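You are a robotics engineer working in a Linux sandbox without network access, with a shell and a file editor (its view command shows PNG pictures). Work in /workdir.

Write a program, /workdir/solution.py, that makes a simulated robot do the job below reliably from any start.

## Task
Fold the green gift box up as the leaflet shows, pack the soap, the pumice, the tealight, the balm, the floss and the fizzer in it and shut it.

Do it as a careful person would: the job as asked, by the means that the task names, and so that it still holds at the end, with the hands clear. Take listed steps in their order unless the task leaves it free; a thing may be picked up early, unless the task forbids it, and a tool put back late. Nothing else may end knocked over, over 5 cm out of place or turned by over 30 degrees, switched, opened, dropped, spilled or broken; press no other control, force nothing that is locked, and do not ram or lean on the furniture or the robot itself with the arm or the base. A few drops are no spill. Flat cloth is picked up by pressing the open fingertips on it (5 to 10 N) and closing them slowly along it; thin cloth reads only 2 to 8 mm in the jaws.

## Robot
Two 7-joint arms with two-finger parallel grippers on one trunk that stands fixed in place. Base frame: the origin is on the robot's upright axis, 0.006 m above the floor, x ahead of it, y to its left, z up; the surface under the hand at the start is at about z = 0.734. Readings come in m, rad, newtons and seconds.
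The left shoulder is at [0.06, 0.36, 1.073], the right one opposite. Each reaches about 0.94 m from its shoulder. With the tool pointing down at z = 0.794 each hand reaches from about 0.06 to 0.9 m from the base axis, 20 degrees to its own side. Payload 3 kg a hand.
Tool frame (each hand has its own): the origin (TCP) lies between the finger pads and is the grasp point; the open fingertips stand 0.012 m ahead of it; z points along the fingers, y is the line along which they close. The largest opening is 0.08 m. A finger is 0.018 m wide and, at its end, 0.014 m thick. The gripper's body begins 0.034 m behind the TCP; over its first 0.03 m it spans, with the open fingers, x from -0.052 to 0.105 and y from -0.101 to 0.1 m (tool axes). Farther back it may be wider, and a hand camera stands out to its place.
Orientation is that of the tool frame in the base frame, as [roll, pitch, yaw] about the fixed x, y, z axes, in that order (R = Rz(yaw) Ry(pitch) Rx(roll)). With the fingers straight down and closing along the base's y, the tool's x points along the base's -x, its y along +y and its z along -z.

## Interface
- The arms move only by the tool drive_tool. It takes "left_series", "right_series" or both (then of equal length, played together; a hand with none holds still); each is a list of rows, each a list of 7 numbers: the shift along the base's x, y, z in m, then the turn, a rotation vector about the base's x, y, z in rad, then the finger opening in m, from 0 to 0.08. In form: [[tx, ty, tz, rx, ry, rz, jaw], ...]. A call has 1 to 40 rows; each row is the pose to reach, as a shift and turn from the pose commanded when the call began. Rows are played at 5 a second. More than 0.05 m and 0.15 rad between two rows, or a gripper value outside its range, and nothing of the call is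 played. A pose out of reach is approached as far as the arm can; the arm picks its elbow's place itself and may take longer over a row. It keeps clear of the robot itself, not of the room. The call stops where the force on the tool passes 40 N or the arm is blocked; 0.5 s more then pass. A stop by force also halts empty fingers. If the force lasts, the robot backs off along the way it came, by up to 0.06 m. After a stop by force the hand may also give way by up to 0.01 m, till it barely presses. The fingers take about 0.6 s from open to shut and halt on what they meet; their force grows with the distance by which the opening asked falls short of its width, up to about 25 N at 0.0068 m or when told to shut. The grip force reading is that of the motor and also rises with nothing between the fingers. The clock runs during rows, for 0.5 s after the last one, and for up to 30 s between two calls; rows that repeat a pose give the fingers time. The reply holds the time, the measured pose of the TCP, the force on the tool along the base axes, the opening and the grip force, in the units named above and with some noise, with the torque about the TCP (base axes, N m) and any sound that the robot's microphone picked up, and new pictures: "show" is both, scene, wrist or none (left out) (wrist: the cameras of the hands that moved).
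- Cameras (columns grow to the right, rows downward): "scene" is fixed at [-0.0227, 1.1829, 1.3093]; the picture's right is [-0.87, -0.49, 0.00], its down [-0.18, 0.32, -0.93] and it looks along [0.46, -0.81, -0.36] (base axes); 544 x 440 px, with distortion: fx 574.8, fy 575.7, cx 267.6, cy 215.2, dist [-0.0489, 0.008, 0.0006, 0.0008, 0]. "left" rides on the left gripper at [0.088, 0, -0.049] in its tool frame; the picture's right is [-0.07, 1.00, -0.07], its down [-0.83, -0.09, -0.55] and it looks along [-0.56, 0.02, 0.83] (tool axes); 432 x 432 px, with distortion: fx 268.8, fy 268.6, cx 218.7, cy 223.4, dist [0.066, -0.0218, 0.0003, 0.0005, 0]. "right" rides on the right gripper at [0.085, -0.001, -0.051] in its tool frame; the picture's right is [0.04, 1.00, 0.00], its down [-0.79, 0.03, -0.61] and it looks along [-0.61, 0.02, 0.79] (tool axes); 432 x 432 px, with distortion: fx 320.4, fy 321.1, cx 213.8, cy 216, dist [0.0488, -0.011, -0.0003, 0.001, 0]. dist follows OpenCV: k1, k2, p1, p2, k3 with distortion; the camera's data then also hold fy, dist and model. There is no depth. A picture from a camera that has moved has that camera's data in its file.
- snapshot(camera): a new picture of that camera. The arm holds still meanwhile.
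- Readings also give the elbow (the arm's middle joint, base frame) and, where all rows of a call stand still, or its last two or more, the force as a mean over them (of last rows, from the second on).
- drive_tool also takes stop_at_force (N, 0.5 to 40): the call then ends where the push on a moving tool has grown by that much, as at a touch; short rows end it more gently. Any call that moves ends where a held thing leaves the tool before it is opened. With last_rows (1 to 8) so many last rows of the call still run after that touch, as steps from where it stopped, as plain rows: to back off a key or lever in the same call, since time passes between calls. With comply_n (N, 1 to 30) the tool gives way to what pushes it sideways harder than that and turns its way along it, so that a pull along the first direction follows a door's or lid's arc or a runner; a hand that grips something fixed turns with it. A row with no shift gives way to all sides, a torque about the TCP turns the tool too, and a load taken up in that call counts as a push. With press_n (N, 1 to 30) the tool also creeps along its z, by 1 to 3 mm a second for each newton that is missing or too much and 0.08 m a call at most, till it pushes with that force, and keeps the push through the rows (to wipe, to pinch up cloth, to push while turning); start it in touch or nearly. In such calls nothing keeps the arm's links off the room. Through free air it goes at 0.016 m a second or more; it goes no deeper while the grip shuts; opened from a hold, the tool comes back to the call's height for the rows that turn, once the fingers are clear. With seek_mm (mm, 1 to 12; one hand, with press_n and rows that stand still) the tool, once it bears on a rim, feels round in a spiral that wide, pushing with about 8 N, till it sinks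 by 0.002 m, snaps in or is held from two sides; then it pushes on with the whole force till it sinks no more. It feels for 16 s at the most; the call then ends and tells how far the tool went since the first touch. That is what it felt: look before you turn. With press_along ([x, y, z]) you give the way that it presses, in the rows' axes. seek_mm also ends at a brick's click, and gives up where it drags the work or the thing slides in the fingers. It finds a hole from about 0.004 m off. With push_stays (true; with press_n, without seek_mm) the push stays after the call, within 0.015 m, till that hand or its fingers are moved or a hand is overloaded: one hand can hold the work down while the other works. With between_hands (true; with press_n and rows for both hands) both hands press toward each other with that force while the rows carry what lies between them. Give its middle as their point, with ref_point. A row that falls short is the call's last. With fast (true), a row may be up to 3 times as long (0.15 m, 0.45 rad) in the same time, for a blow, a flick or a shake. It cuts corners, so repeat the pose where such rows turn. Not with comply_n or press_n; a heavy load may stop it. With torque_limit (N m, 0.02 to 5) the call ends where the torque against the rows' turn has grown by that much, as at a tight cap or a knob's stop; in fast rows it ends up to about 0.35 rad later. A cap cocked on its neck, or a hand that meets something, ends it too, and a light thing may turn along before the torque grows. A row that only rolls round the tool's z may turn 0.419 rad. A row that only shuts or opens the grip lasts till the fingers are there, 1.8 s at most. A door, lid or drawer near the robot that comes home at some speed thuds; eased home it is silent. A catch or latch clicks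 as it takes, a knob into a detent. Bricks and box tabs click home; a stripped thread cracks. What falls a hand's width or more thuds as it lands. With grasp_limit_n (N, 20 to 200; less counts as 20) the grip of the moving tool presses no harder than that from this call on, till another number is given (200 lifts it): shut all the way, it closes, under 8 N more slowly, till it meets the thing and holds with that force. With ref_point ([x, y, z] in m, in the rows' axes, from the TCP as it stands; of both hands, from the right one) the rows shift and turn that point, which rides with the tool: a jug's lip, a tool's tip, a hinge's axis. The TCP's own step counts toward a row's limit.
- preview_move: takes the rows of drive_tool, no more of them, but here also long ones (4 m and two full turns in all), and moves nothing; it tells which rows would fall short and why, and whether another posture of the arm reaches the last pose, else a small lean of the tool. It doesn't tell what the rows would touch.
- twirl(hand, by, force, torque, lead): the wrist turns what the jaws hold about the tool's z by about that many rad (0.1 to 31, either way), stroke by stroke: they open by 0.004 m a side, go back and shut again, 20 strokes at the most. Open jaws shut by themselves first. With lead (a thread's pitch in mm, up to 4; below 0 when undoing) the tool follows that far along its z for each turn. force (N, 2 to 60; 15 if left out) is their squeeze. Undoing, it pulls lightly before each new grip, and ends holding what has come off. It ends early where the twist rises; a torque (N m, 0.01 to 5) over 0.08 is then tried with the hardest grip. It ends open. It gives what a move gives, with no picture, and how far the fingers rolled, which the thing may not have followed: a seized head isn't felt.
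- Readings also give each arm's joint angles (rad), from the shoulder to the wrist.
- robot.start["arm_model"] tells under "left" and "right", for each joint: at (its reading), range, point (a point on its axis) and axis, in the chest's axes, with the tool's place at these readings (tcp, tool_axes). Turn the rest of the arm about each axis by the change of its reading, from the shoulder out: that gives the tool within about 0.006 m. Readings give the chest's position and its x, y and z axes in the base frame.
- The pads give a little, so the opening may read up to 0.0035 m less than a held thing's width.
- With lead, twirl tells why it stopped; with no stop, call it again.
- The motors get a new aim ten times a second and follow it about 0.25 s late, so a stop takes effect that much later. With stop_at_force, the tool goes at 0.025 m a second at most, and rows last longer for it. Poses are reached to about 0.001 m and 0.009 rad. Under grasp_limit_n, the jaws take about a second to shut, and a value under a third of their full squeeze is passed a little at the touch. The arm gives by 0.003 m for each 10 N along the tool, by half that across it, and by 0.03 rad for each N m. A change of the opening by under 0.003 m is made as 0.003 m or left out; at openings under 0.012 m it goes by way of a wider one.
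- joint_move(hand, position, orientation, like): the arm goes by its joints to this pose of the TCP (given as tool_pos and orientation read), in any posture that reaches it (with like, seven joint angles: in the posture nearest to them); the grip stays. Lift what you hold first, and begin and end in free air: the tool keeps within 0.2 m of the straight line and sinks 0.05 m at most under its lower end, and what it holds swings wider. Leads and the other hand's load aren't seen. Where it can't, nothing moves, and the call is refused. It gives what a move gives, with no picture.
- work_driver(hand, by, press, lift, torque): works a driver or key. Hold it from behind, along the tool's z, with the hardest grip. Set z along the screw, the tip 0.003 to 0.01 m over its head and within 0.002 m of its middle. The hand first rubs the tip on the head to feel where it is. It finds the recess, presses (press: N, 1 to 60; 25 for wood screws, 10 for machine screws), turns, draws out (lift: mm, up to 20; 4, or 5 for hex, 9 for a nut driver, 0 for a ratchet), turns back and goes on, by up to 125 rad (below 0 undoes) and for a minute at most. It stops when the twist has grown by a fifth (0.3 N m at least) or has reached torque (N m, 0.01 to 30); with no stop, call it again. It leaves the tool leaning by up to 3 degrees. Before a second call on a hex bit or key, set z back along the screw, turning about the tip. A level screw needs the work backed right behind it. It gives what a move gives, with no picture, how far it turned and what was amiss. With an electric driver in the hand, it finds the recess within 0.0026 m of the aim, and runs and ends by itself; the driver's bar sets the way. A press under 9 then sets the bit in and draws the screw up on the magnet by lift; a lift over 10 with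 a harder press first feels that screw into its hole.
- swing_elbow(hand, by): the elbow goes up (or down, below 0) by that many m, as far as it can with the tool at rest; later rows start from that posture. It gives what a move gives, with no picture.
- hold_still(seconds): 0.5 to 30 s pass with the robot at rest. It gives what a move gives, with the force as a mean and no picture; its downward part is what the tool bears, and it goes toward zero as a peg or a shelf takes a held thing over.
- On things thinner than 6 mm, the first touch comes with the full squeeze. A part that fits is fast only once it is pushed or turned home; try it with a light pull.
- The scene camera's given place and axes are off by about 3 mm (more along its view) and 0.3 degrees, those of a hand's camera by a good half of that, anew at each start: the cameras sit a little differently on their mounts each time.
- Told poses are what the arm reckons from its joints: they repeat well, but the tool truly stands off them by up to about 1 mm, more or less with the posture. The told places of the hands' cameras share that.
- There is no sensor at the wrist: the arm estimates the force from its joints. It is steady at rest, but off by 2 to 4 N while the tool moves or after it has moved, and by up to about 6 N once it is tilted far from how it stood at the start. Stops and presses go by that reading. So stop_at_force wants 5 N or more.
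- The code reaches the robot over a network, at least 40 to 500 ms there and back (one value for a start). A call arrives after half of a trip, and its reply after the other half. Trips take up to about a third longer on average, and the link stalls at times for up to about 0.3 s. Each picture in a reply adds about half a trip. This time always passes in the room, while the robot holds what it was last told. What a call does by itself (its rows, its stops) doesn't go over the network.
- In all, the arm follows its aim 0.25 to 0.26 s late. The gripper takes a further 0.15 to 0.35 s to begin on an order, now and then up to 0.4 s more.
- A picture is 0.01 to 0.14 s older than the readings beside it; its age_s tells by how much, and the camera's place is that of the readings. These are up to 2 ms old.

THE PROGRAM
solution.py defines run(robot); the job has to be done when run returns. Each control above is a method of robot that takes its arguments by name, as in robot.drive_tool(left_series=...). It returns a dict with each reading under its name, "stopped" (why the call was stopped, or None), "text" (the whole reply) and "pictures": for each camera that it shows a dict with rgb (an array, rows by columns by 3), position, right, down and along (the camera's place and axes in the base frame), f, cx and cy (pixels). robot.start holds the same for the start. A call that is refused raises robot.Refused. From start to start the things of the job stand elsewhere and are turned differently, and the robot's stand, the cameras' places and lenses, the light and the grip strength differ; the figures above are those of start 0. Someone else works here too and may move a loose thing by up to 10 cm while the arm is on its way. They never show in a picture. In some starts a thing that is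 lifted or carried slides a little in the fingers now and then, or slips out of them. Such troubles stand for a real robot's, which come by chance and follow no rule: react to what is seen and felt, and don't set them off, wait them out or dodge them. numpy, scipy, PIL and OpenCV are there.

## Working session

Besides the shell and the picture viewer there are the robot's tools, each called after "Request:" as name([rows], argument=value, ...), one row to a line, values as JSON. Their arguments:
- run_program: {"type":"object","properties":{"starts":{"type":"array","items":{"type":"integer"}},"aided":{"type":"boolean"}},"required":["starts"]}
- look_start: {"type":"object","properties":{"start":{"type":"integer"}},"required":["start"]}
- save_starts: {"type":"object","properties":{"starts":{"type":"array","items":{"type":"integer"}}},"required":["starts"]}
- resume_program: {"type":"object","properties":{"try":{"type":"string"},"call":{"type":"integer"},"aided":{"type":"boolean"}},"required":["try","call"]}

Start 0 reads:
time: 0.0
left_tool_pos: [0.5714, 0.3201, 1.0153]
left_orientation: [-3.142, 0.0, -3.142]
left_wrist_force: [0.0, 0.0, 0.0]
left_ft_torque: [0.0, 0.0, 0.0]
left_width: 0.08
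left_finger_force: 0.0
left_joint angles: [0.073, -0.037, 0.003, 2.267, 0.0, 0.913, 0.077]
left_elbow: [0.1301, 0.3541, 1.3922]
right_tool_pos: [0.4807, -0.0673, 1.0466]
right_orientation: [-3.142, 0.002, 3.142]
right_wrist_force: [0.0, 0.0, 0.0]
right_ft_torque: [0.0, 0.0, 0.0]
right_width: 0.08
right_finger_force: 0.1
right_joint angles: [0.278, -0.082, 0.325, 2.227, 0.03, 0.991, 0.585]
right_elbow: [0.103, -0.32, 1.394]
chest position: [0.0001, -0.0, 1.073]
chest axes: [[1.0, 0.0002, 0.0], [-0.0002, 1.0, 0.0], [0.0, 0.0, 1.0]]
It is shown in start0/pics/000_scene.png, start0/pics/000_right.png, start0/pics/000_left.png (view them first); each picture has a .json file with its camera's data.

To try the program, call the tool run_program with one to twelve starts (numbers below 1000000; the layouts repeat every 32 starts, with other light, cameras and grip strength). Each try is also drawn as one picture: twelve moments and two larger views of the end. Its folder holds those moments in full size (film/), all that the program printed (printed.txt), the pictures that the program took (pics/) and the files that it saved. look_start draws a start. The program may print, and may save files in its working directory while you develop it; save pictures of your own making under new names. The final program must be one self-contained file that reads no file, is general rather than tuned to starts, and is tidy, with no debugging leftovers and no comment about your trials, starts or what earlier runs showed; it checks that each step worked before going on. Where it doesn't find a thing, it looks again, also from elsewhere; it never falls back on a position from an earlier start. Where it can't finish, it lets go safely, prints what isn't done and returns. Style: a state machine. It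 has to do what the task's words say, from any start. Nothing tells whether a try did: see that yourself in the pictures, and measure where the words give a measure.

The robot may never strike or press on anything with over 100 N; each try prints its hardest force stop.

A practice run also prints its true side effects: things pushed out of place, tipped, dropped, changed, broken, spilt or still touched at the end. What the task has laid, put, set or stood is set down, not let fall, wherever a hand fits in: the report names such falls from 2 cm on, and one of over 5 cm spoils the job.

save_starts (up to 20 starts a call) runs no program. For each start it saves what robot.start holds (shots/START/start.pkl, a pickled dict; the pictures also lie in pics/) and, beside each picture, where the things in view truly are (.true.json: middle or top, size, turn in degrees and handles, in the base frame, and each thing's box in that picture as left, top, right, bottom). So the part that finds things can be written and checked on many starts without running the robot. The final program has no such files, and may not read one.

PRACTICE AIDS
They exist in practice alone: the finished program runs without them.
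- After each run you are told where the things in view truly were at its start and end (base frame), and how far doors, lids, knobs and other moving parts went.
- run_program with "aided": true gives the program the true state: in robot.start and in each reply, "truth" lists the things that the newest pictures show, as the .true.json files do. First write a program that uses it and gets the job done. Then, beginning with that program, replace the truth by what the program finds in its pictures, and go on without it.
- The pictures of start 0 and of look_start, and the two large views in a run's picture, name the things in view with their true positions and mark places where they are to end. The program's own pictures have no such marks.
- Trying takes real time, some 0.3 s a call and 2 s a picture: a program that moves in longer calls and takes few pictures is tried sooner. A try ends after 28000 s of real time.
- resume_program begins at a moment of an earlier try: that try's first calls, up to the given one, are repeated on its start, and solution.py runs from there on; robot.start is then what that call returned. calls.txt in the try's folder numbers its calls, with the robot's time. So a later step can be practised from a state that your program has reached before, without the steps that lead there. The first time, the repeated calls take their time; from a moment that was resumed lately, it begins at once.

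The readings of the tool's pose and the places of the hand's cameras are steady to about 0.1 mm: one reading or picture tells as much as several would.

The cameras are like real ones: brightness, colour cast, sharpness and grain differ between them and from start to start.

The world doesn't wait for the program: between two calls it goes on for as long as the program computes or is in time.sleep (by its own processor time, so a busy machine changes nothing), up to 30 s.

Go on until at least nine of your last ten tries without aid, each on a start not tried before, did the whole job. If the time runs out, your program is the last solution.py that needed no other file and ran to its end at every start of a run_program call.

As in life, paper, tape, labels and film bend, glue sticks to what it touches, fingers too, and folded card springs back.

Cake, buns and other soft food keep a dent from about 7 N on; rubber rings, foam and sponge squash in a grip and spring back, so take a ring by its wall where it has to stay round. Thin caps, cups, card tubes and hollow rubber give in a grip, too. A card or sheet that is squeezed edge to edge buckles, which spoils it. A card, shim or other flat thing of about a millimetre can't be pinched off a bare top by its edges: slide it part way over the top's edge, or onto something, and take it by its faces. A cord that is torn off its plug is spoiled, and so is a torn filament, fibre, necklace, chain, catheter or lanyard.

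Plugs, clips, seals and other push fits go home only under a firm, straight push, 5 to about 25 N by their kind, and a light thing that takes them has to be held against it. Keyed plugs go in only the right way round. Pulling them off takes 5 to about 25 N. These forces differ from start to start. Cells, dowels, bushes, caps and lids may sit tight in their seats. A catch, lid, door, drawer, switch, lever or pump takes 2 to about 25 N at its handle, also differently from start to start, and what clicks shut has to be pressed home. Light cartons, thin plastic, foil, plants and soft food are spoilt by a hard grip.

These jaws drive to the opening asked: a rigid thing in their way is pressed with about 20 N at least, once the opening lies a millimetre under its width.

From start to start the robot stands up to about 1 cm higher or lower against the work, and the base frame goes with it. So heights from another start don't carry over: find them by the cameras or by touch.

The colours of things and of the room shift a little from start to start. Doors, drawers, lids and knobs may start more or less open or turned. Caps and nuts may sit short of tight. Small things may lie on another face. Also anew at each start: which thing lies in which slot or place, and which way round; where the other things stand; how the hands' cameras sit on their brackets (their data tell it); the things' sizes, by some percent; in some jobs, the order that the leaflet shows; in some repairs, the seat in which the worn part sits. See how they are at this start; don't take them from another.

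```bash
cd /workdir; ls -laR . | head -50; cat start0/pics/*.json; nproc; free -g; python3 -c "import cv2, scipy, numpy; print(cv2.__version__, scipy.__version__, numpy.__version__)"
```

```text
.:
total 16
drwxr-xr-x  4 agent agent 4096 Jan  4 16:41 .
drwxr-xr-x 22 root  root  4096 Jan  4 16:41 ..
drwxr-xr-x  2 agent agent 4096 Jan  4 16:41 pics
drwxr-xr-x  3 agent agent 4096 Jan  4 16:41 start0

./pics:
total 8
drwxr-xr-x 2 agent agent 4096 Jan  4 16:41 .
drwxr-xr-x 4 agent agent 4096 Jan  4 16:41 ..

./start0:
total 12
drwxr-xr-x 3 agent agent 4096 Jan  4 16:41 .
drwxr-xr-x 4 agent agent 4096 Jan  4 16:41 ..
drwxr-xr-x 2 agent agent 4096 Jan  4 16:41 pics

./start0/pics:
total 860
drwxr-xr-x 2 agent agent   4096 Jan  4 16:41 .
drwxr-xr-x 3 agent agent   4096 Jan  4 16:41 ..
-rw-r--r-- 1 agent agent    274 Jan  1  1970 000_left.json
-rw-r--r-- 1 agent agent 250415 Jan  1  1970 000_left.png
-rw-r--r-- 1 agent agent    276 Jan  1  1970 000_right.json
-rw-r--r-- 1 agent agent 232332 Jan  1  1970 000_right.png
-rw-r--r-- 1 agent agent    275 Jan  1  1970 000_scene.json
-rw-r--r-- 1 agent agent 372036 Jan  1  1970 000_scene.png
{"position": [0.4838, 0.3202, 1.0655], "right": [0.0649, 0.9957, 0.0662], "down": [0.8282, -0.0907, 0.553], "along": [0.5567, 0.0189, -0.8305], "f": 268.8, "cx": 218.7, "cy": 223.4, "fy": 268.6, "dist": [0.066, -0.0218, 0.0003, 0.0005, 0], "model": "radial", "age_s": 0.027}{"position": [0.3947, -0.0678, 1.0979], "right": [-0.0364, 0.9994, -0.0015], "down": [0.7927, 0.0298, 0.6089], "along": [0.6086, 0.021, -0.7932], "f": 320.4, "cx": 213.8, "cy": 216.0, "fy": 321.1, "dist": [0.0488, -0.011, -0.0003, 0.001, 0], "model": "radial", "age_s": 0.032}{"position": [-0.0227, 1.1829, 1.3093], "right": [-0.8689, -0.495, 0.0], "down": [-0.1801, 0.3162, -0.9314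], "along": [0.461, -0.8093, -0.3639], "f": 574.8, "cx": 267.6, "cy": 215.2, "fy": 575.7, "dist": [-0.0489, 0.008, 0.0006, 0.0008, 0], "model": "radial", "age_s": 0.045}2
               total        used        free      shared  buff/cache   available
Mem:               3           0           3           0           0           3
Swap:              0           0           0
4.12.0 1.16.1 2.3.5
```

View /workdir/start0/pics/000_scene.png

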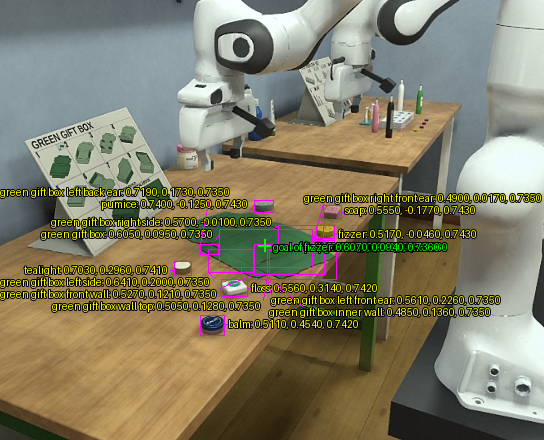

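View /workdir/start0/pics/000_right.png

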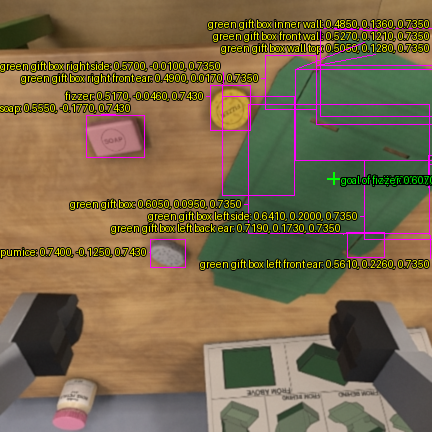

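View /workdir/start0/pics/000_left.png

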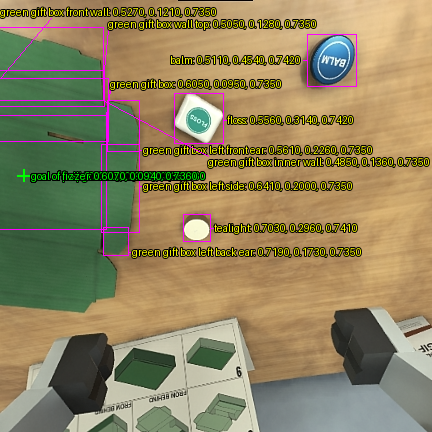

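Request:
save_starts(starts=[0,1,2,3,4,5,6,7,8,9,10,11,12,13,14,15])

```text
shots/0: start.pkl, pics/000_scene.true.json, pics/000_right.true.json, pics/000_left.true.json
shots/1: start.pkl, pics/000_scene.true.json, pics/000_right.true.json, pics/000_left.true.json
shots/2: start.pkl, pics/000_scene.true.json, pics/000_right.true.json, pics/000_left.true.json
shots/3: start.pkl, pics/000_scene.true.json, pics/000_right.true.json, pics/000_left.true.json
shots/4: start.pkl, pics/000_scene.true.json, pics/000_right.true.json, pics/000_left.true.json
shots/5: start.pkl, pics/000_scene.true.json, pics/000_right.true.json, pics/000_left.true.json
shots/6: start.pkl, pics/000_scene.true.json, pics/000_right.true.json, pics/000_left.true.json
shots/7: start.pkl, pics/000_scene.true.json, pics/000_right.true.json, pics/000_left.true.json
shots/8: start.pkl, pics/000_scene.true.json, pics/000_right.true.json, pics/000_left.true.json
shots/9: start.pkl, pics/000_scene.true.json, pics/000_right.true.json, pics/000_left.true.json
shots/10: start.pkl, pics/000_scene.true.json, pics/000_right.true.json, pics/000_left.true.json
shots/11: start.pkl, pics/000_scene.true.json, pics/000_right.true.json, pics/000_left.true.json
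shots/12: start.pkl, pics/000_scene.true.json, pics/000_right.true.json, pics/000_left.true.json
shots/13: start.pkl, pics/000_scene.true.json, pics/000_right.true.json, pics/000_left.true.json
shots/14: start.pkl, pics/000_scene.true.json, pics/000_right.true.json, pics/000_left.true.json
shots/15: start.pkl, pics/000_scene.true.json, pics/000_right.true.json, pics/000_left.true.json
```

```bash
cd /workdir; ls shots/0 shots/0/pics; cat shots/0/pics/000_scene.true.json; echo; python3 -c "
import pickle
s=pickle.load(open('shots/0/start.pkl','rb'))
for k,v in s.items():
    if k=='pictures':
        for c,p in v.items(): print(c,{a:(b if a!='rgb' else b.shape) for a,b in p.items()})
    else: print(k,':',v)
"
```

```text
shots/0:
pics
start.pkl

shots/0/pics:
000_left.json
000_left.png
000_left.true.json
000_right.json
000_right.png
000_right.true.json
000_scene.json
000_scene.png
000_scene.true.json
{"time_s": 0.0, "things": [{"name": "green gift box", "centre": [0.605, 0.095, 0.735], "size": [0.183, 0.128, 0.003], "yaw": -109.0, "tilt": 0, "foot_top_z": [0.733, 0.736], "box": [219, 229, 312, 267]}, {"name": "soap", "centre": [0.555, -0.177, 0.743], "size": [0.057, 0.038, 0.019], "yaw": 102.0, "tilt": 0, "foot_top_z": [0.733, 0.752], "box": [323, 205, 341, 219]}, {"name": "green gift box inside", "top": [0.607, 0.094, 0.736], "size": [0.156, 0.091], "yaw": -109.0}, {"name": "pumice", "centre": [0.74, -0.125, 0.743], "size": [0.057, 0.037, 0.019], "yaw": -120.0, "tilt": 0, "foot_top_z": [0.733, 0.753], "box": [254, 200, 273, 212]}, {"name": "tealight", "centre": [0.703, 0.296, 0.741], "size": [0.038, 0.038, 0.015], "yaw": -69.0, "tilt": 0, "foot_top_z": [0.733, 0.749], "box": [174, 261, 191, 275]}, {"name": "balm", "centre": [0.511, 0.454, 0.742], "size": [0.042, 0.042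, 0.018], "yaw": -104.0, "tilt": 0, "foot_top_z": [0.733, 0.751], "box": [200, 315, 224, 335]}, {"name": "floss", "centre": [0.556, 0.314, 0.742], "size": [0.045, 0.039, 0.017], "yaw": -124.0, "tilt": 0, "foot_top_z": [0.733, 0.75], "box": [221, 279, 247, 296]}, {"name": "fizzer", "centre": [0.517, -0.046, 0.743], "size": [0.044, 0.044, 0.018], "yaw": -58.0, "tilt": 0, "foot_top_z": [0.733, 0.752], "box": [316, 225, 334, 238]}, {"name": "green gift box left front ear", "centre": [0.561, 0.226, 0.735], "handles": [[0.542, 0.224, 0.735]], "moves": "turns", "axis": [0.32, 0.95, 0.0], "pivot": [0.584, 0.22, 0.735], "now": 0.0, "shut_open": [90.0, 0.0], "box": [241, 267, 267, 279]}, {"name": "green gift box left side", "centre": [0.641, 0.2, 0.735], "moves": "turns", "axis": [0.95, -0.32, 0.0], "pivot": [0.635, 0.181, 0.735], "now": 0.0, "shut_open": [90.0, 0.0], "box": [208, 249, 253, 272]}, {"name": "green gift box right front ear", "centre": [0.49, 0.017, 0.735], "handles": [[0.475, 0.027, 0.735]], "moves": "turns", "axis": [0.32, 0.95, 0.0], "pivot": [0.512, 0.009, 0.735], "now": 0.0, "shut_open": [90.0, 0.0], "box": [313, 240, 334, 251]}, {"name": "green gift box right side", "centre": [0.57, -0.01, 0.735], "moves": "turns", "axis": [-0.95, 0.32, 0.0], "pivot": [0.576, 0.008, 0.735], "now": 0.0, "shut_open": [90.0, 0.0], "box": [278, 225, 323, 244]}, {"name": "green gift box wall top", "centre": [0.505, 0.128, 0.735], "moves": "turns", "axis": [0.32, 0.95, 0.0], "pivot": [0.509, 0.127, 0.735], "now": -0.0, "shut_open": [90.0, 0.0], "box": [267, 249, 324, 274]}, {"name": "green gift box front wall", "centre": [0.527, 0.121, 0.735], "moves": "turns", "axis": [0.32, 0.95, 0.0], "pivot": [0.545, 0.115, 0.735], "now": -0.0, "shut_open": [90.0, 0.0], "box": [254, 244, 325, 274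]}, {"name": "green gift box inner wall", "centre": [0.485, 0.136, 0.735], "handles": [[0.475, 0.139, 0.735]], "moves": "turns", "axis": [0.32, 0.95, 0.0], "pivot": [0.502, 0.13, 0.735], "now": 0.0, "shut_open": [90.0, 0.0], "box": [269, 250, 336, 279]}, {"name": "green gift box left back ear", "centre": [0.719, 0.173, 0.735], "handles": [[0.731, 0.16, 0.735]], "moves": "turns", "axis": [-0.32, -0.95, 0.0], "pivot": [0.699, 0.181, 0.735], "now": 0.0, "shut_open": [90.0, 0.0], "box": [200, 244, 218, 254]}]}
stopped : None
text : time: 0.0
left_tool_pos: [0.5714, 0.3201, 1.0153]
left_orientation: [-3.142, 0.0, -3.142]
left_wrist_force: [0.0, 0.0, 0.0]
left_ft_torque: [0.0, 0.0, 0.0]
left_width: 0.08
left_finger_force: 0.0
left_joint angles: [0.073, -0.037, 0.003, 2.267, 0.0, 0.913, 0.077]
left_elbow: [0.1301, 0.3541, 1.3922]
right_tool_pos: [0.4807, -0.0673, 1.0466]
right_orientation: [-3.142, 0.002, 3.142]
right_wrist_force: [0.0, 0.0, 0.0]
right_ft_torque: [0.0, 0.0, 0.0]
right_width: 0.08
right_finger_force: 0.1
right_joint angles: [0.278, -0.082, 0.325, 2.227, 0.03, 0.991, 0.585]
right_elbow: [0.103, -0.32, 1.394]
chest position: [0.0001, -0.0, 1.073]
chest axes: [[1.0, 0.0002, 0.0], [-0.0002, 1.0, 0.0], [0.0, 0.0, 1.0]]
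time : 0.0
left_tool_pos : [0.5714, 0.3201, 1.0153]
left_orientation : [-3.142, 0.0, -3.142]
left_wrist_force : [0.0, 0.0, 0.0]
left_ft_torque : [0.0, 0.0, 0.0]
left_width : 0.08
left_finger_force : 0.0
left_joint angles : [0.073, -0.037, 0.003, 2.267, 0.0, 0.913, 0.077]
left_elbow : [0.1301, 0.3541, 1.3922]
right_tool_pos : [0.4807, -0.0673, 1.0466]
right_orientation : [-3.142, 0.002, 3.142]
right_wrist_force : [0.0, 0.0, 0.0]
right_ft_torque : [0.0, 0.0, 0.0]
right_width : 0.08
right_finger_force : 0.1
right_joint angles : [0.278, -0.082, 0.325, 2.227, 0.03, 0.991, 0.585]
right_elbow : [0.103, -0.32, 1.394]
chest position : [0.0001, -0.0, 1.073]
chest axes : [[1.0, 0.0002, 0.0], [-0.0002, 1.0, 0.0], [0.0, 0.0, 1.0]]
scene {'position': array([-0.0227,  1.1829,  1.3093]), 'right': array([-0.8689, -0.495 ,  0.    ]), 'down': array([-0.1801,  0.3162, -0.9314]), 'along': array([ 0.461 , -0.8093, -0.3639]), 'f': 574.8, 'cx': 267.6, 'cy': 215.2, 'fy': 575.7, 'dist': array([-0.0489,  0.008 ,  0.0006,  0.0008,  0.    ]), 'model': 'radial', 'age_s': 0.045, 'rgb': (440, 544, 3)}
right {'position': array([ 0.3947, -0.0678,  1.0979]), 'right': array([-0.0364,  0.9994, -0.0015]), 'down': array([0.7927, 0.0298, 0.6089]), 'along': array([ 0.6086,  0.021 , -0.7932]), 'f': 320.4, 'cx': 213.8, 'cy': 216.0, 'fy': 321.1, 'dist': array([ 0.0488, -0.011 , -0.0003,  0.001 ,  0.    ]), 'model': 'radial', 'age_s': 0.032, 'rgb': (432, 432, 3)}
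left {'position': array([0.4838, 0.3202, 1.0655]), 'right': array([0.0649, 0.9957, 0.0662]), 'down': array([ 0.8282, -0.0907,  0.553 ]), 'along': array([ 0.5567,  0.0189, -0.8305]), 'f': 268.8, 'cx': 218.7, 'cy': 223.4, 'fy': 268.6, 'dist': array([ 0.066 , -0.0218,  0.0003,  0.0005,  0.    ]), 'model': 'radial', 'age_s': 0.027, 'rgb': (432, 432, 3)}
arm_model : {'left': {'at': [0.07418, -0.03735, 0.00367, 2.26648, 0.0, 0.91211, 0.07714], 'range': [[-2.86234, 2.86234], [-1.72788, 1.72788], [-2.86234, 2.86234], [0.10472, 3.03687], [-2.86234, 2.86234], [-0.57596, 3.12414], [-3.64774, 2.07694]], 'point': [[0.06, 0.36, 0.0], [0.06, 0.36, 0.0], [0.0482, 0.3609, 0.3158], [0.1304, 0.3545, 0.3189], [0.4836, 0.3269, 0.1492], [0.4836, 0.3269, 0.1492], [0.5713, 0.3201, 0.0422]], 'axis': [[0.0, 0.0, -1.0], [0.0741, 0.9973, 0.0], [0.0372, -0.0028, -0.9993], [0.0778, 0.997, 0.0001], [-0.7886, 0.0614, 0.6119], [0.0777, 0.997, 0.0001], [-0.0003, -0.0001, 1.0]], 'slides': [False, False, False, False, False, False, False], 'tcp': [0.5714, 0.3201, -0.0578], 'tool_axes': [[-1.0, 0.0006, -0.0003], [0.0007, 1.0, 0.0001], [0.0003, 0.0001, -1.0]]}, 'right': {'at': [0.27768, -0.08273, 0.32498, 2.22774, 0.03054, 0.99065, 0.58521], 'range': [[-2.86234, 2.86234], [-1.72788, 1.72788], [-2.86234, 2.86234], [0.10472, 3.03687], [-2.86234, 2.86234], [-0.57596, 3.12414], [-3.64774, 2.07694]], 'point': [[0.06, -0.36, 0.0], [0.06, -0.36, 0.0], [0.0349, -0.3672, 0.3149], [0.1026, -0.3205, 0.3214], [0.407, -0.116, 0.1805], [0.407, -0.116, 0.1805], [0.4805, -0.0674, 0.0736]], 'axis': [[0.0, 0.0, 1.0], [-0.2741, 0.9617, 0.0], [-0.0794, -0.0226, 0.9966], [-0.5658, 0.8241, -0.0264], [0.6984, 0.462, -0.5467], [-0.5521, 0.8338, -0.0008], [0.0019, 0.0002, -1.0]], 'slides': [False, False, False, False, False, False,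 False], 'tcp': [0.4807, -0.0674, -0.0264], 'tool_axes': [[-1.0, 0.0003, -0.0019], [0.0003, 1.0, 0.0002], [0.0019, 0.0002, -1.0]]}}
```

Request:
save_starts(starts=[16,17,18,19,20,21,22,23,24,25,26,27,28,29,30,31])

```text
shots/16: start.pkl, pics/000_scene.true.json, pics/000_right.true.json, pics/000_left.true.json
shots/17: start.pkl, pics/000_scene.true.json, pics/000_right.true.json, pics/000_left.true.json
shots/18: start.pkl, pics/000_scene.true.json, pics/000_right.true.json, pics/000_left.true.json
shots/19: start.pkl, pics/000_scene.true.json, pics/000_right.true.json, pics/000_left.true.json
shots/20: start.pkl, pics/000_scene.true.json, pics/000_right.true.json, pics/000_left.true.json
shots/21: start.pkl, pics/000_scene.true.json, pics/000_right.true.json, pics/000_left.true.json
shots/22: start.pkl, pics/000_scene.true.json, pics/000_right.true.json, pics/000_left.true.json
shots/23: start.pkl, pics/000_scene.true.json, pics/000_right.true.json, pics/000_left.true.json
shots/24: start.pkl, pics/000_scene.true.json, pics/000_right.true.json, pics/000_left.true.json
shots/25: start.pkl, pics/000_scene.true.json, pics/000_right.true.json, pics/000_left.true.json
shots/26: start.pkl, pics/000_scene.true.json, pics/000_right.true.json, pics/000_left.true.json
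shots/27: start.pkl, pics/000_scene.true.json, pics/000_right.true.json, pics/000_left.true.json
shots/28: start.pkl, pics/000_scene.true.json, pics/000_right.true.json, pics/000_left.true.json
shots/29: start.pkl, pics/000_scene.true.json, pics/000_right.true.json, pics/000_left.true.json
shots/30: start.pkl, pics/000_scene.true.json, pics/000_right.true.json, pics/000_left.true.json
shots/31: start.pkl, pics/000_scene.true.json, pics/000_right.true.json, pics/000_left.true.json
```

```bash
cd /workdir; cat > /tmp/a.py <<'E'
import json,glob,pickle,numpy as np
from PIL import Image
def things(s):
    d={}
    for c in ['scene','left','right']:
        for t in json.load(open(f'shots/{s}/pics/000_{c}.true.json'))['things']:
            t.pop('box',None); d[t['name']]=t
    return d
allnames={}
for s in range(32):
    d=things(s)
    for n in d: allnames.setdefault(n,[]).append(s)
    b=d.get('green gift box')
    print(s,b and (b['centre'],b['size'],b['yaw']), d.get('green gift box inside',{}).get('size'))
    print('    ',[(n,d[n]['centre'][:2],d[n]['size']) for n in ['soap','pumice','tealight','balm','floss','fizzer'] if n in d])
for n in allnames: print(n,len(allnames[n]),allnames[n][:5])
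for c in ['scene','left','right']:
  for k in range(2):
    ims=[np.array(Image.open(f'shots/{s}/pics/000_{c}.png').convert('RGB')) for s in range(16*k,16*k+16)]
    Image.fromarray(np.vstack([np.hstack(ims[i*4:i*4+4]) for i in range(4)])).save(f'/tmp/m_{c}{k}.png')
E
python3 /tmp/a.py
```

```text
0 ([0.605, 0.095, 0.735], [0.183, 0.128, 0.003], -109.0) [0.156, 0.091]
     [('soap', [0.555, -0.177], [0.057, 0.038, 0.019]), ('pumice', [0.74, -0.125], [0.057, 0.037, 0.019]), ('tealight', [0.703, 0.296], [0.038, 0.038, 0.015]), ('balm', [0.511, 0.454], [0.042, 0.042, 0.018]), ('floss', [0.556, 0.314], [0.045, 0.039, 0.017]), ('fizzer', [0.517, -0.046], [0.044, 0.044, 0.018])]
1 ([0.574, -0.001, 0.743], [0.183, 0.128, 0.003], -83.0) [0.156, 0.091]
     [('soap', [0.67, 0.163], [0.051, 0.034, 0.019]), ('pumice', [0.627, -0.322], [0.06, 0.04, 0.02]), ('tealight', [0.621, -0.195], [0.04, 0.04, 0.016]), ('balm', [0.742, -0.274], [0.044, 0.044, 0.018]), ('floss', [0.504, 0.227], [0.043, 0.038, 0.016]), ('fizzer', [0.616, 0.24], [0.04, 0.04, 0.019])]
2 ([0.565, -0.05, 0.744], [0.183, 0.128, 0.003], -91.0) [0.156, 0.091]
     [('soap', [0.594, -0.245], [0.052, 0.035, 0.018]), ('pumice', [0.498, -0.224], [0.06, 0.04, 0.019]), ('tealight', [0.531, -0.448], [0.041, 0.041, 0.017]), ('balm', [0.578, 0.2], [0.04, 0.04, 0.019]), ('floss', [0.712, 0.224], [0.047, 0.041, 0.017]), ('fizzer', [0.531, 0.302], [0.039, 0.039, 0.019])]
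3 ([0.565, -0.283, 0.735], [0.183, 0.128, 0.003], -59.0) [0.156, 0.091]
     [('soap', [0.558, 0.15], [0.05, 0.033, 0.019]), ('pumice', [0.612, -0.499], [0.058, 0.038, 0.02]), ('tealight', [0.808, 0.041], [0.037, 0.037, 0.015]), ('balm', [0.662, -0.003], [0.042, 0.042, 0.019]), ('floss', [0.465, -0.456], [0.043, 0.038, 0.016]), ('fizzer', [0.534, -0.483], [0.044, 0.044, 0.019])]
4 ([0.625, 0.028, 0.743], [0.183, 0.128, 0.003], -60.0) [0.156, 0.091]
     [('soap', [0.451, 0.105], [0.055, 0.037, 0.017]), ('pumice', [0.692, -0.254], [0.056, 0.037, 0.018]), ('tealight', [0.51, -0.228], [0.036, 0.036, 0.015]), ('balm', [0.478, 0.297], [0.041, 0.041, 0.018]), ('floss', [0.564, -0.318], [0.045, 0.039, 0.016]), ('fizzer', [0.596, 0.224], [0.039, 0.039, 0.018])]
5 ([0.622, -0.068, 0.739], [0.183, 0.128, 0.003], -78.0) [0.156, 0.091]
     [('soap', [0.692, -0.247], [0.053, 0.035, 0.017]), ('pumice', [0.862, -0.164], [0.06, 0.039, 0.018]), ('tealight', [0.762, 0.386], [0.039, 0.039, 0.015]), ('balm', [0.839, -0.248], [0.044, 0.044, 0.019]), ('floss', [0.671, 0.264], [0.049, 0.042, 0.017]), ('fizzer', [0.791, 0.193], [0.045, 0.045, 0.019])]
6 ([0.556, -0.05, 0.75], [0.183, 0.128, 0.003], 69.0) [0.156, 0.091]
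     [('soap', [0.508, 0.332], [0.058, 0.038, 0.019]), ('pumice', [0.685, 0.22], [0.052, 0.034, 0.02]), ('tealight', [0.501, 0.243], [0.039, 0.039, 0.016]), ('balm', [0.604, -0.329], [0.042, 0.042, 0.019]), ('floss', [0.742, -0.22], [0.048, 0.042, 0.017]), ('fizzer', [0.432, -0.297], [0.041, 0.041, 0.018])]
7 ([0.568, 0.012, 0.743], [0.183, 0.128, 0.003], -111.0) [0.156, 0.091]
     [('soap', [0.749, 0.186], [0.053, 0.036, 0.019]), ('pumice', [0.395, 0.244], [0.054, 0.035, 0.018]), ('tealight', [0.528, -0.158], [0.038, 0.038, 0.017]), ('balm', [0.608, -0.187], [0.043, 0.043, 0.018]), ('floss', [0.455, -0.206], [0.046, 0.04, 0.017]), ('fizzer', [0.449, 0.308], [0.041, 0.041, 0.019])]
8 ([0.599, -0.145, 0.742], [0.183, 0.128, 0.003], -67.0) [0.156, 0.091]
     [('soap', [0.765, -0.338], [0.053, 0.036, 0.019]), ('pumice', [0.682, -0.324], [0.052, 0.034, 0.018]), ('tealight', [0.842, 0.001], [0.041, 0.041, 0.015]), ('balm', [0.623, 0.154], [0.045, 0.045, 0.019]), ('floss', [0.533, -0.411], [0.045, 0.039, 0.016]), ('fizzer', [0.544, 0.057], [0.039, 0.039, 0.02])]
9 ([0.47, 0.117, 0.742], [0.183, 0.128, 0.003], -108.0) [0.156, 0.091]
     [('soap', [0.462, -0.1], [0.057, 0.038, 0.017]), ('pumice', [0.601, -0.198], [0.056, 0.037, 0.018]), ('tealight', [0.518, 0.338], [0.035, 0.035, 0.016]), ('balm', [0.369, 0.404], [0.045, 0.045, 0.017]), ('floss', [0.595, 0.321], [0.049, 0.043, 0.016]), ('fizzer', [0.614, -0.107], [0.043, 0.043, 0.019])]
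10 ([0.567, -0.193, 0.733], [0.183, 0.128, 0.003], -52.0) [0.156, 0.091]
     [('soap', [0.657, 0.117], [0.053, 0.035, 0.018]), ('pumice', [0.558, -0.563], [0.052, 0.035, 0.02]), ('tealight', [0.502, -0.403], [0.04, 0.04, 0.015]), ('balm', [0.556, 0.187], [0.041, 0.041, 0.019]), ('floss', [0.548, 0.062], [0.05, 0.043, 0.018]), ('fizzer', [0.638, -0.414], [0.044, 0.044, 0.02])]
11 ([0.627, 0.002, 0.748], [0.183, 0.128, 0.003], -174.0) [0.156, 0.091]
     [('soap', [0.673, 0.228], [0.055, 0.037, 0.018]), ('pumice', [0.608, -0.335], [0.059, 0.039, 0.018]), ('tealight', [0.509, 0.273], [0.038, 0.038, 0.017]), ('balm', [0.458, 0.15], [0.041, 0.041, 0.017]), ('floss', [0.497, -0.197], [0.049, 0.043, 0.017]), ('fizzer', [0.807, -0.287], [0.04, 0.04, 0.018])]
12 ([0.564, 0.056, 0.732], [0.183, 0.128, 0.003], -104.0) [0.156, 0.091]
     [('soap', [0.499, 0.283], [0.053, 0.035, 0.019]), ('pumice', [0.52, -0.213], [0.052, 0.035, 0.019]), ('tealight', [0.475, -0.163], [0.039, 0.039, 0.016]), ('balm', [0.394, -0.063], [0.041, 0.041, 0.017]), ('floss', [0.607, 0.25], [0.044, 0.039, 0.017]), ('fizzer', [0.529, 0.406], [0.041, 0.041, 0.019])]
13 ([0.533, -0.126, 0.747], [0.183, 0.128, 0.003], -80.0) [0.156, 0.091]
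     [('soap', [0.725, -0.306], [0.057, 0.038, 0.019]), ('pumice', [0.543, -0.299], [0.057, 0.038, 0.018]), ('tealight', [0.62, 0.235], [0.039, 0.039, 0.015]), ('balm', [0.585, 0.107], [0.041, 0.041, 0.018]), ('floss', [0.64, -0.297], [0.043, 0.037, 0.016]), ('fizzer', [0.437, 0.213], [0.041, 0.041, 0.02])]
14 ([0.658, 0.029, 0.742], [0.183, 0.128, 0.003], 91.0) [0.156, 0.091]
     [('soap', [0.807, -0.185], [0.051, 0.034, 0.018]), ('pumice', [0.647, 0.226], [0.057, 0.038, 0.018]), ('tealight', [0.692, -0.32], [0.035, 0.035, 0.016]), ('balm', [0.565, 0.241], [0.044, 0.044, 0.017]), ('floss', [0.776, 0.305], [0.046, 0.04, 0.017]), ('fizzer', [0.673, -0.192], [0.039, 0.039, 0.018])]
15 ([0.484, -0.066, 0.735], [0.183, 0.128, 0.003], -77.0) [0.156, 0.091]
     [('soap', [0.469, -0.408], [0.054, 0.036, 0.018]), ('pumice', [0.609, 0.369], [0.055, 0.037, 0.018]), ('tealight', [0.402, 0.122], [0.037, 0.037, 0.015]), ('balm', [0.445, 0.201], [0.046, 0.046, 0.017]), ('floss', [0.54, -0.289], [0.043, 0.037, 0.018]), ('fizzer', [0.587, 0.159], [0.045, 0.045, 0.018])]
16 ([0.604, -0.101, 0.733], [0.183, 0.128, 0.003], -95.0) [0.156, 0.091]
     [('soap', [0.529, 0.118], [0.058, 0.039, 0.018]), ('pumice', [0.63, 0.13], [0.058, 0.038, 0.019]), ('tealight', [0.516, 0.259], [0.037, 0.037, 0.016]), ('balm', [0.512, -0.301], [0.044, 0.044, 0.018]), ('floss', [0.535, -0.394], [0.046, 0.04, 0.017]), ('fizzer', [0.713, -0.391], [0.04, 0.04, 0.019])]
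17 ([0.569, -0.122, 0.749], [0.183, 0.128, 0.003], -115.0) [0.156, 0.091]
     [('soap', [0.525, 0.188], [0.056, 0.037, 0.019]), ('pumice', [0.657, 0.094], [0.058, 0.038, 0.02]), ('tealight', [0.518, -0.451], [0.04, 0.04, 0.016]), ('balm', [0.643, -0.445], [0.044, 0.044, 0.018]), ('floss', [0.766, 0.099], [0.044, 0.038, 0.018]), ('fizzer', [0.534, -0.382], [0.043, 0.043, 0.021])]
18 ([0.494, 0.023, 0.732], [0.183, 0.128, 0.003], -120.0) [0.156, 0.091]
     [('soap', [0.722, -0.252], [0.056, 0.038, 0.019]), ('pumice', [0.559, -0.266], [0.056, 0.037, 0.018]), ('tealight', [0.726, 0.241], [0.036, 0.036, 0.015]), ('balm', [0.44, -0.244], [0.043, 0.043, 0.017]), ('floss', [0.564, 0.167], [0.044, 0.039, 0.018]), ('fizzer', [0.505, 0.252], [0.04, 0.04, 0.018])]
19 ([0.565, -0.031, 0.734], [0.183, 0.128, 0.003], -100.0) [0.156, 0.091]
     [('soap', [0.672, -0.333], [0.058, 0.039, 0.019]), ('pumice', [0.579, -0.227], [0.054, 0.035, 0.019]), ('tealight', [0.66, 0.302], [0.037, 0.037, 0.016]), ('balm', [0.728, 0.171], [0.04, 0.04, 0.017]), ('floss', [0.481, -0.212], [0.044, 0.038, 0.017]), ('fizzer', [0.659, 0.139], [0.044, 0.044, 0.02])]
20 ([0.527, -0.048, 0.746], [0.183, 0.128, 0.003], -103.0) [0.156, 0.091]
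     [('soap', [0.483, -0.313], [0.054, 0.036, 0.017]), ('pumice', [0.649, -0.24], [0.054, 0.035, 0.018]), ('tealight', [0.515, 0.183], [0.037, 0.037, 0.015]), ('balm', [0.49, 0.355], [0.042, 0.042, 0.019]), ('floss', [0.464, -0.232], [0.045, 0.039, 0.016]), ('fizzer', [0.461, 0.12], [0.044, 0.044, 0.018])]
21 ([0.526, -0.164, 0.751], [0.183, 0.128, 0.003], -81.0) [0.156, 0.091]
     [('soap', [0.53, -0.385], [0.051, 0.034, 0.017]), ('pumice', [0.463, 0.245], [0.053, 0.035, 0.019]), ('tealight', [0.496, -0.503], [0.039, 0.039, 0.016]), ('balm', [0.429, 0.079], [0.042, 0.042, 0.019]), ('floss', [0.457, -0.359], [0.045, 0.039, 0.018]), ('fizzer', [0.507, 0.047], [0.045, 0.045, 0.019])]
22 ([0.549, -0.158, 0.742], [0.183, 0.128, 0.003], -105.0) [0.156, 0.091]
     [('soap', [0.65, 0.037], [0.056, 0.038, 0.017]), ('pumice', [0.606, -0.469], [0.057, 0.037, 0.019]), ('tealight', [0.703, 0.168], [0.037, 0.037, 0.016]), ('balm', [0.551, -0.361], [0.043, 0.043, 0.017]), ('floss', [0.468, -0.4], [0.05, 0.043, 0.018]), ('fizzer', [0.58, 0.138], [0.042, 0.042, 0.02])]
23 ([0.595, -0.038, 0.735], [0.183, 0.128, 0.003], -104.0) [0.156, 0.091]
     [('soap', [0.716, -0.231], [0.051, 0.034, 0.019]), ('pumice', [0.52, -0.222], [0.054, 0.036, 0.02]), ('tealight', [0.505, 0.289], [0.038, 0.038, 0.017]), ('balm', [0.519, -0.28], [0.042, 0.042, 0.018]), ('floss', [0.412, 0.207], [0.043, 0.037, 0.016]), ('fizzer', [0.709, 0.106], [0.042, 0.042, 0.019])]
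24 ([0.602, 0.003, 0.747], [0.183, 0.128, 0.003], -96.0) [0.156, 0.091]
     [('soap', [0.562, 0.367], [0.055, 0.037, 0.018]), ('pumice', [0.491, -0.189], [0.056, 0.037, 0.02]), ('tealight', [0.536, 0.239], [0.039, 0.039, 0.017]), ('balm', [0.522, -0.31], [0.04, 0.04, 0.017]), ('floss', [0.687, -0.172], [0.043, 0.037, 0.017]), ('fizzer', [0.72, 0.34], [0.045, 0.045, 0.018])]
25 ([0.617, -0.076, 0.737], [0.183, 0.128, 0.003], -122.0) [0.156, 0.091]
     [('soap', [0.578, 0.121], [0.057, 0.038, 0.018]), ('pumice', [0.521, -0.27], [0.054, 0.036, 0.018]), ('tealight', [0.77, 0.047], [0.036, 0.036, 0.015]), ('balm', [0.466, -0.203], [0.041, 0.041, 0.019]), ('floss', [0.488, 0.242], [0.045, 0.039, 0.017]), ('fizzer', [0.544, -0.453], [0.042, 0.042, 0.019])]
26 ([0.608, 0.095, 0.742], [0.183, 0.128, 0.003], -59.0) [0.156, 0.091]
     [('soap', [0.518, 0.386], [0.057, 0.038, 0.019]), ('pumice', [0.558, 0.292], [0.052, 0.034, 0.019]), ('tealight', [0.577, -0.171], [0.038, 0.038, 0.016]), ('balm', [0.618, -0.132], [0.043, 0.043, 0.017]), ('floss', [0.706, -0.307], [0.049, 0.043, 0.018]), ('fizzer', [0.627, 0.386], [0.039, 0.039, 0.018])]
27 ([0.569, 0.106, 0.743], [0.183, 0.128, 0.003], -86.0) [0.156, 0.091]
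     [('soap', [0.697, 0.343], [0.051, 0.034, 0.017]), ('pumice', [0.55, -0.275], [0.057, 0.038, 0.019]), ('tealight', [0.629, 0.334], [0.036, 0.036, 0.017]), ('balm', [0.637, -0.231], [0.042, 0.042, 0.019]), ('floss', [0.469, 0.378], [0.045, 0.039, 0.017]), ('fizzer', [0.561, -0.112], [0.044, 0.044, 0.019])]
28 ([0.592, -0.009, 0.747], [0.183, 0.128, 0.003], -72.0) [0.156, 0.091]
     [('soap', [0.621, -0.42], [0.056, 0.037, 0.018]), ('pumice', [0.582, -0.287], [0.052, 0.034, 0.021]), ('tealight', [0.556, 0.182], [0.037, 0.037, 0.016]), ('balm', [0.597, 0.236], [0.04, 0.04, 0.019]), ('floss', [0.603, -0.219], [0.047, 0.041, 0.016]), ('fizzer', [0.702, 0.328], [0.043, 0.043, 0.018])]
29 ([0.605, -0.091, 0.738], [0.183, 0.128, 0.003], 114.0) [0.156, 0.091]
     [('soap', [0.612, 0.267], [0.052, 0.035, 0.019]), ('pumice', [0.531, -0.42], [0.053, 0.035, 0.02]), ('tealight', [0.518, 0.198], [0.036, 0.036, 0.016]), ('balm', [0.683, -0.262], [0.04, 0.04, 0.017]), ('floss', [0.505, 0.394], [0.043, 0.037, 0.018]), ('fizzer', [0.54, -0.267], [0.04, 0.04, 0.019])]
30 ([0.666, 0.097, 0.745], [0.183, 0.128, 0.003], -173.0) [0.156, 0.091]
     [('soap', [0.71, 0.418], [0.055, 0.037, 0.018]), ('pumice', [0.636, 0.398], [0.055, 0.036, 0.02]), ('tealight', [0.558, 0.283], [0.038, 0.038, 0.016]), ('balm', [0.847, -0.201], [0.041, 0.041, 0.018]), ('floss', [0.592, -0.197], [0.046, 0.04, 0.018]), ('fizzer', [0.847, 0.031], [0.041, 0.041, 0.018])]
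31 ([0.546, -0.111, 0.742], [0.183, 0.128, 0.003], -74.0) [0.156, 0.091]
     [('soap', [0.666, -0.352], [0.052, 0.035, 0.017]), ('pumice', [0.515, 0.138], [0.053, 0.035, 0.019]), ('tealight', [0.645, -0.298], [0.036, 0.036, 0.016]), ('balm', [0.436, -0.318], [0.042, 0.042, 0.019]), ('floss', [0.469, 0.27], [0.043, 0.037, 0.016]), ('fizzer', [0.386, 0.123], [0.04, 0.04, 0.02])]
green gift box 32 [0, 1, 2, 3, 4]
soap 32 [0, 1, 2, 3, 4]
green gift box inside 32 [0, 1, 2, 3, 4]
pumice 32 [0, 1, 2, 3, 4]
tealight 32 [0, 1, 2, 3, 4]
balm 32 [0, 1, 2, 3, 4]
floss 32 [0, 1, 2, 3, 4]
fizzer 32 [0, 1, 2, 3, 4]
green gift box left front ear 22 [0, 1, 2, 3, 5]
green gift box left side 26 [0, 1, 2, 3, 4]
green gift box right front ear 25 [0, 1, 2, 3, 4]
green gift box right side 26 [0, 1, 2, 3, 4]
green gift box wall top 20 [0, 2, 3, 4, 6]
green gift box front wall 23 [0, 2, 3, 4, 5]
green gift box inner wall 16 [0, 2, 3, 4, 8]
green gift box left back ear 21 [0, 1, 3, 4, 5]
green gift box left lid wing 12 [1, 4, 5, 9, 10]
green gift box right back ear 23 [1, 2, 6, 7, 9]
green gift box back wall 12 [1, 5, 7, 12, 14]
green gift box lid 10 [5, 9, 11, 12, 14]
green gift box right lid wing 14 [6, 7, 9, 11, 12]
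green gift box lid flap 5 [9, 11, 14, 29, 30]
```

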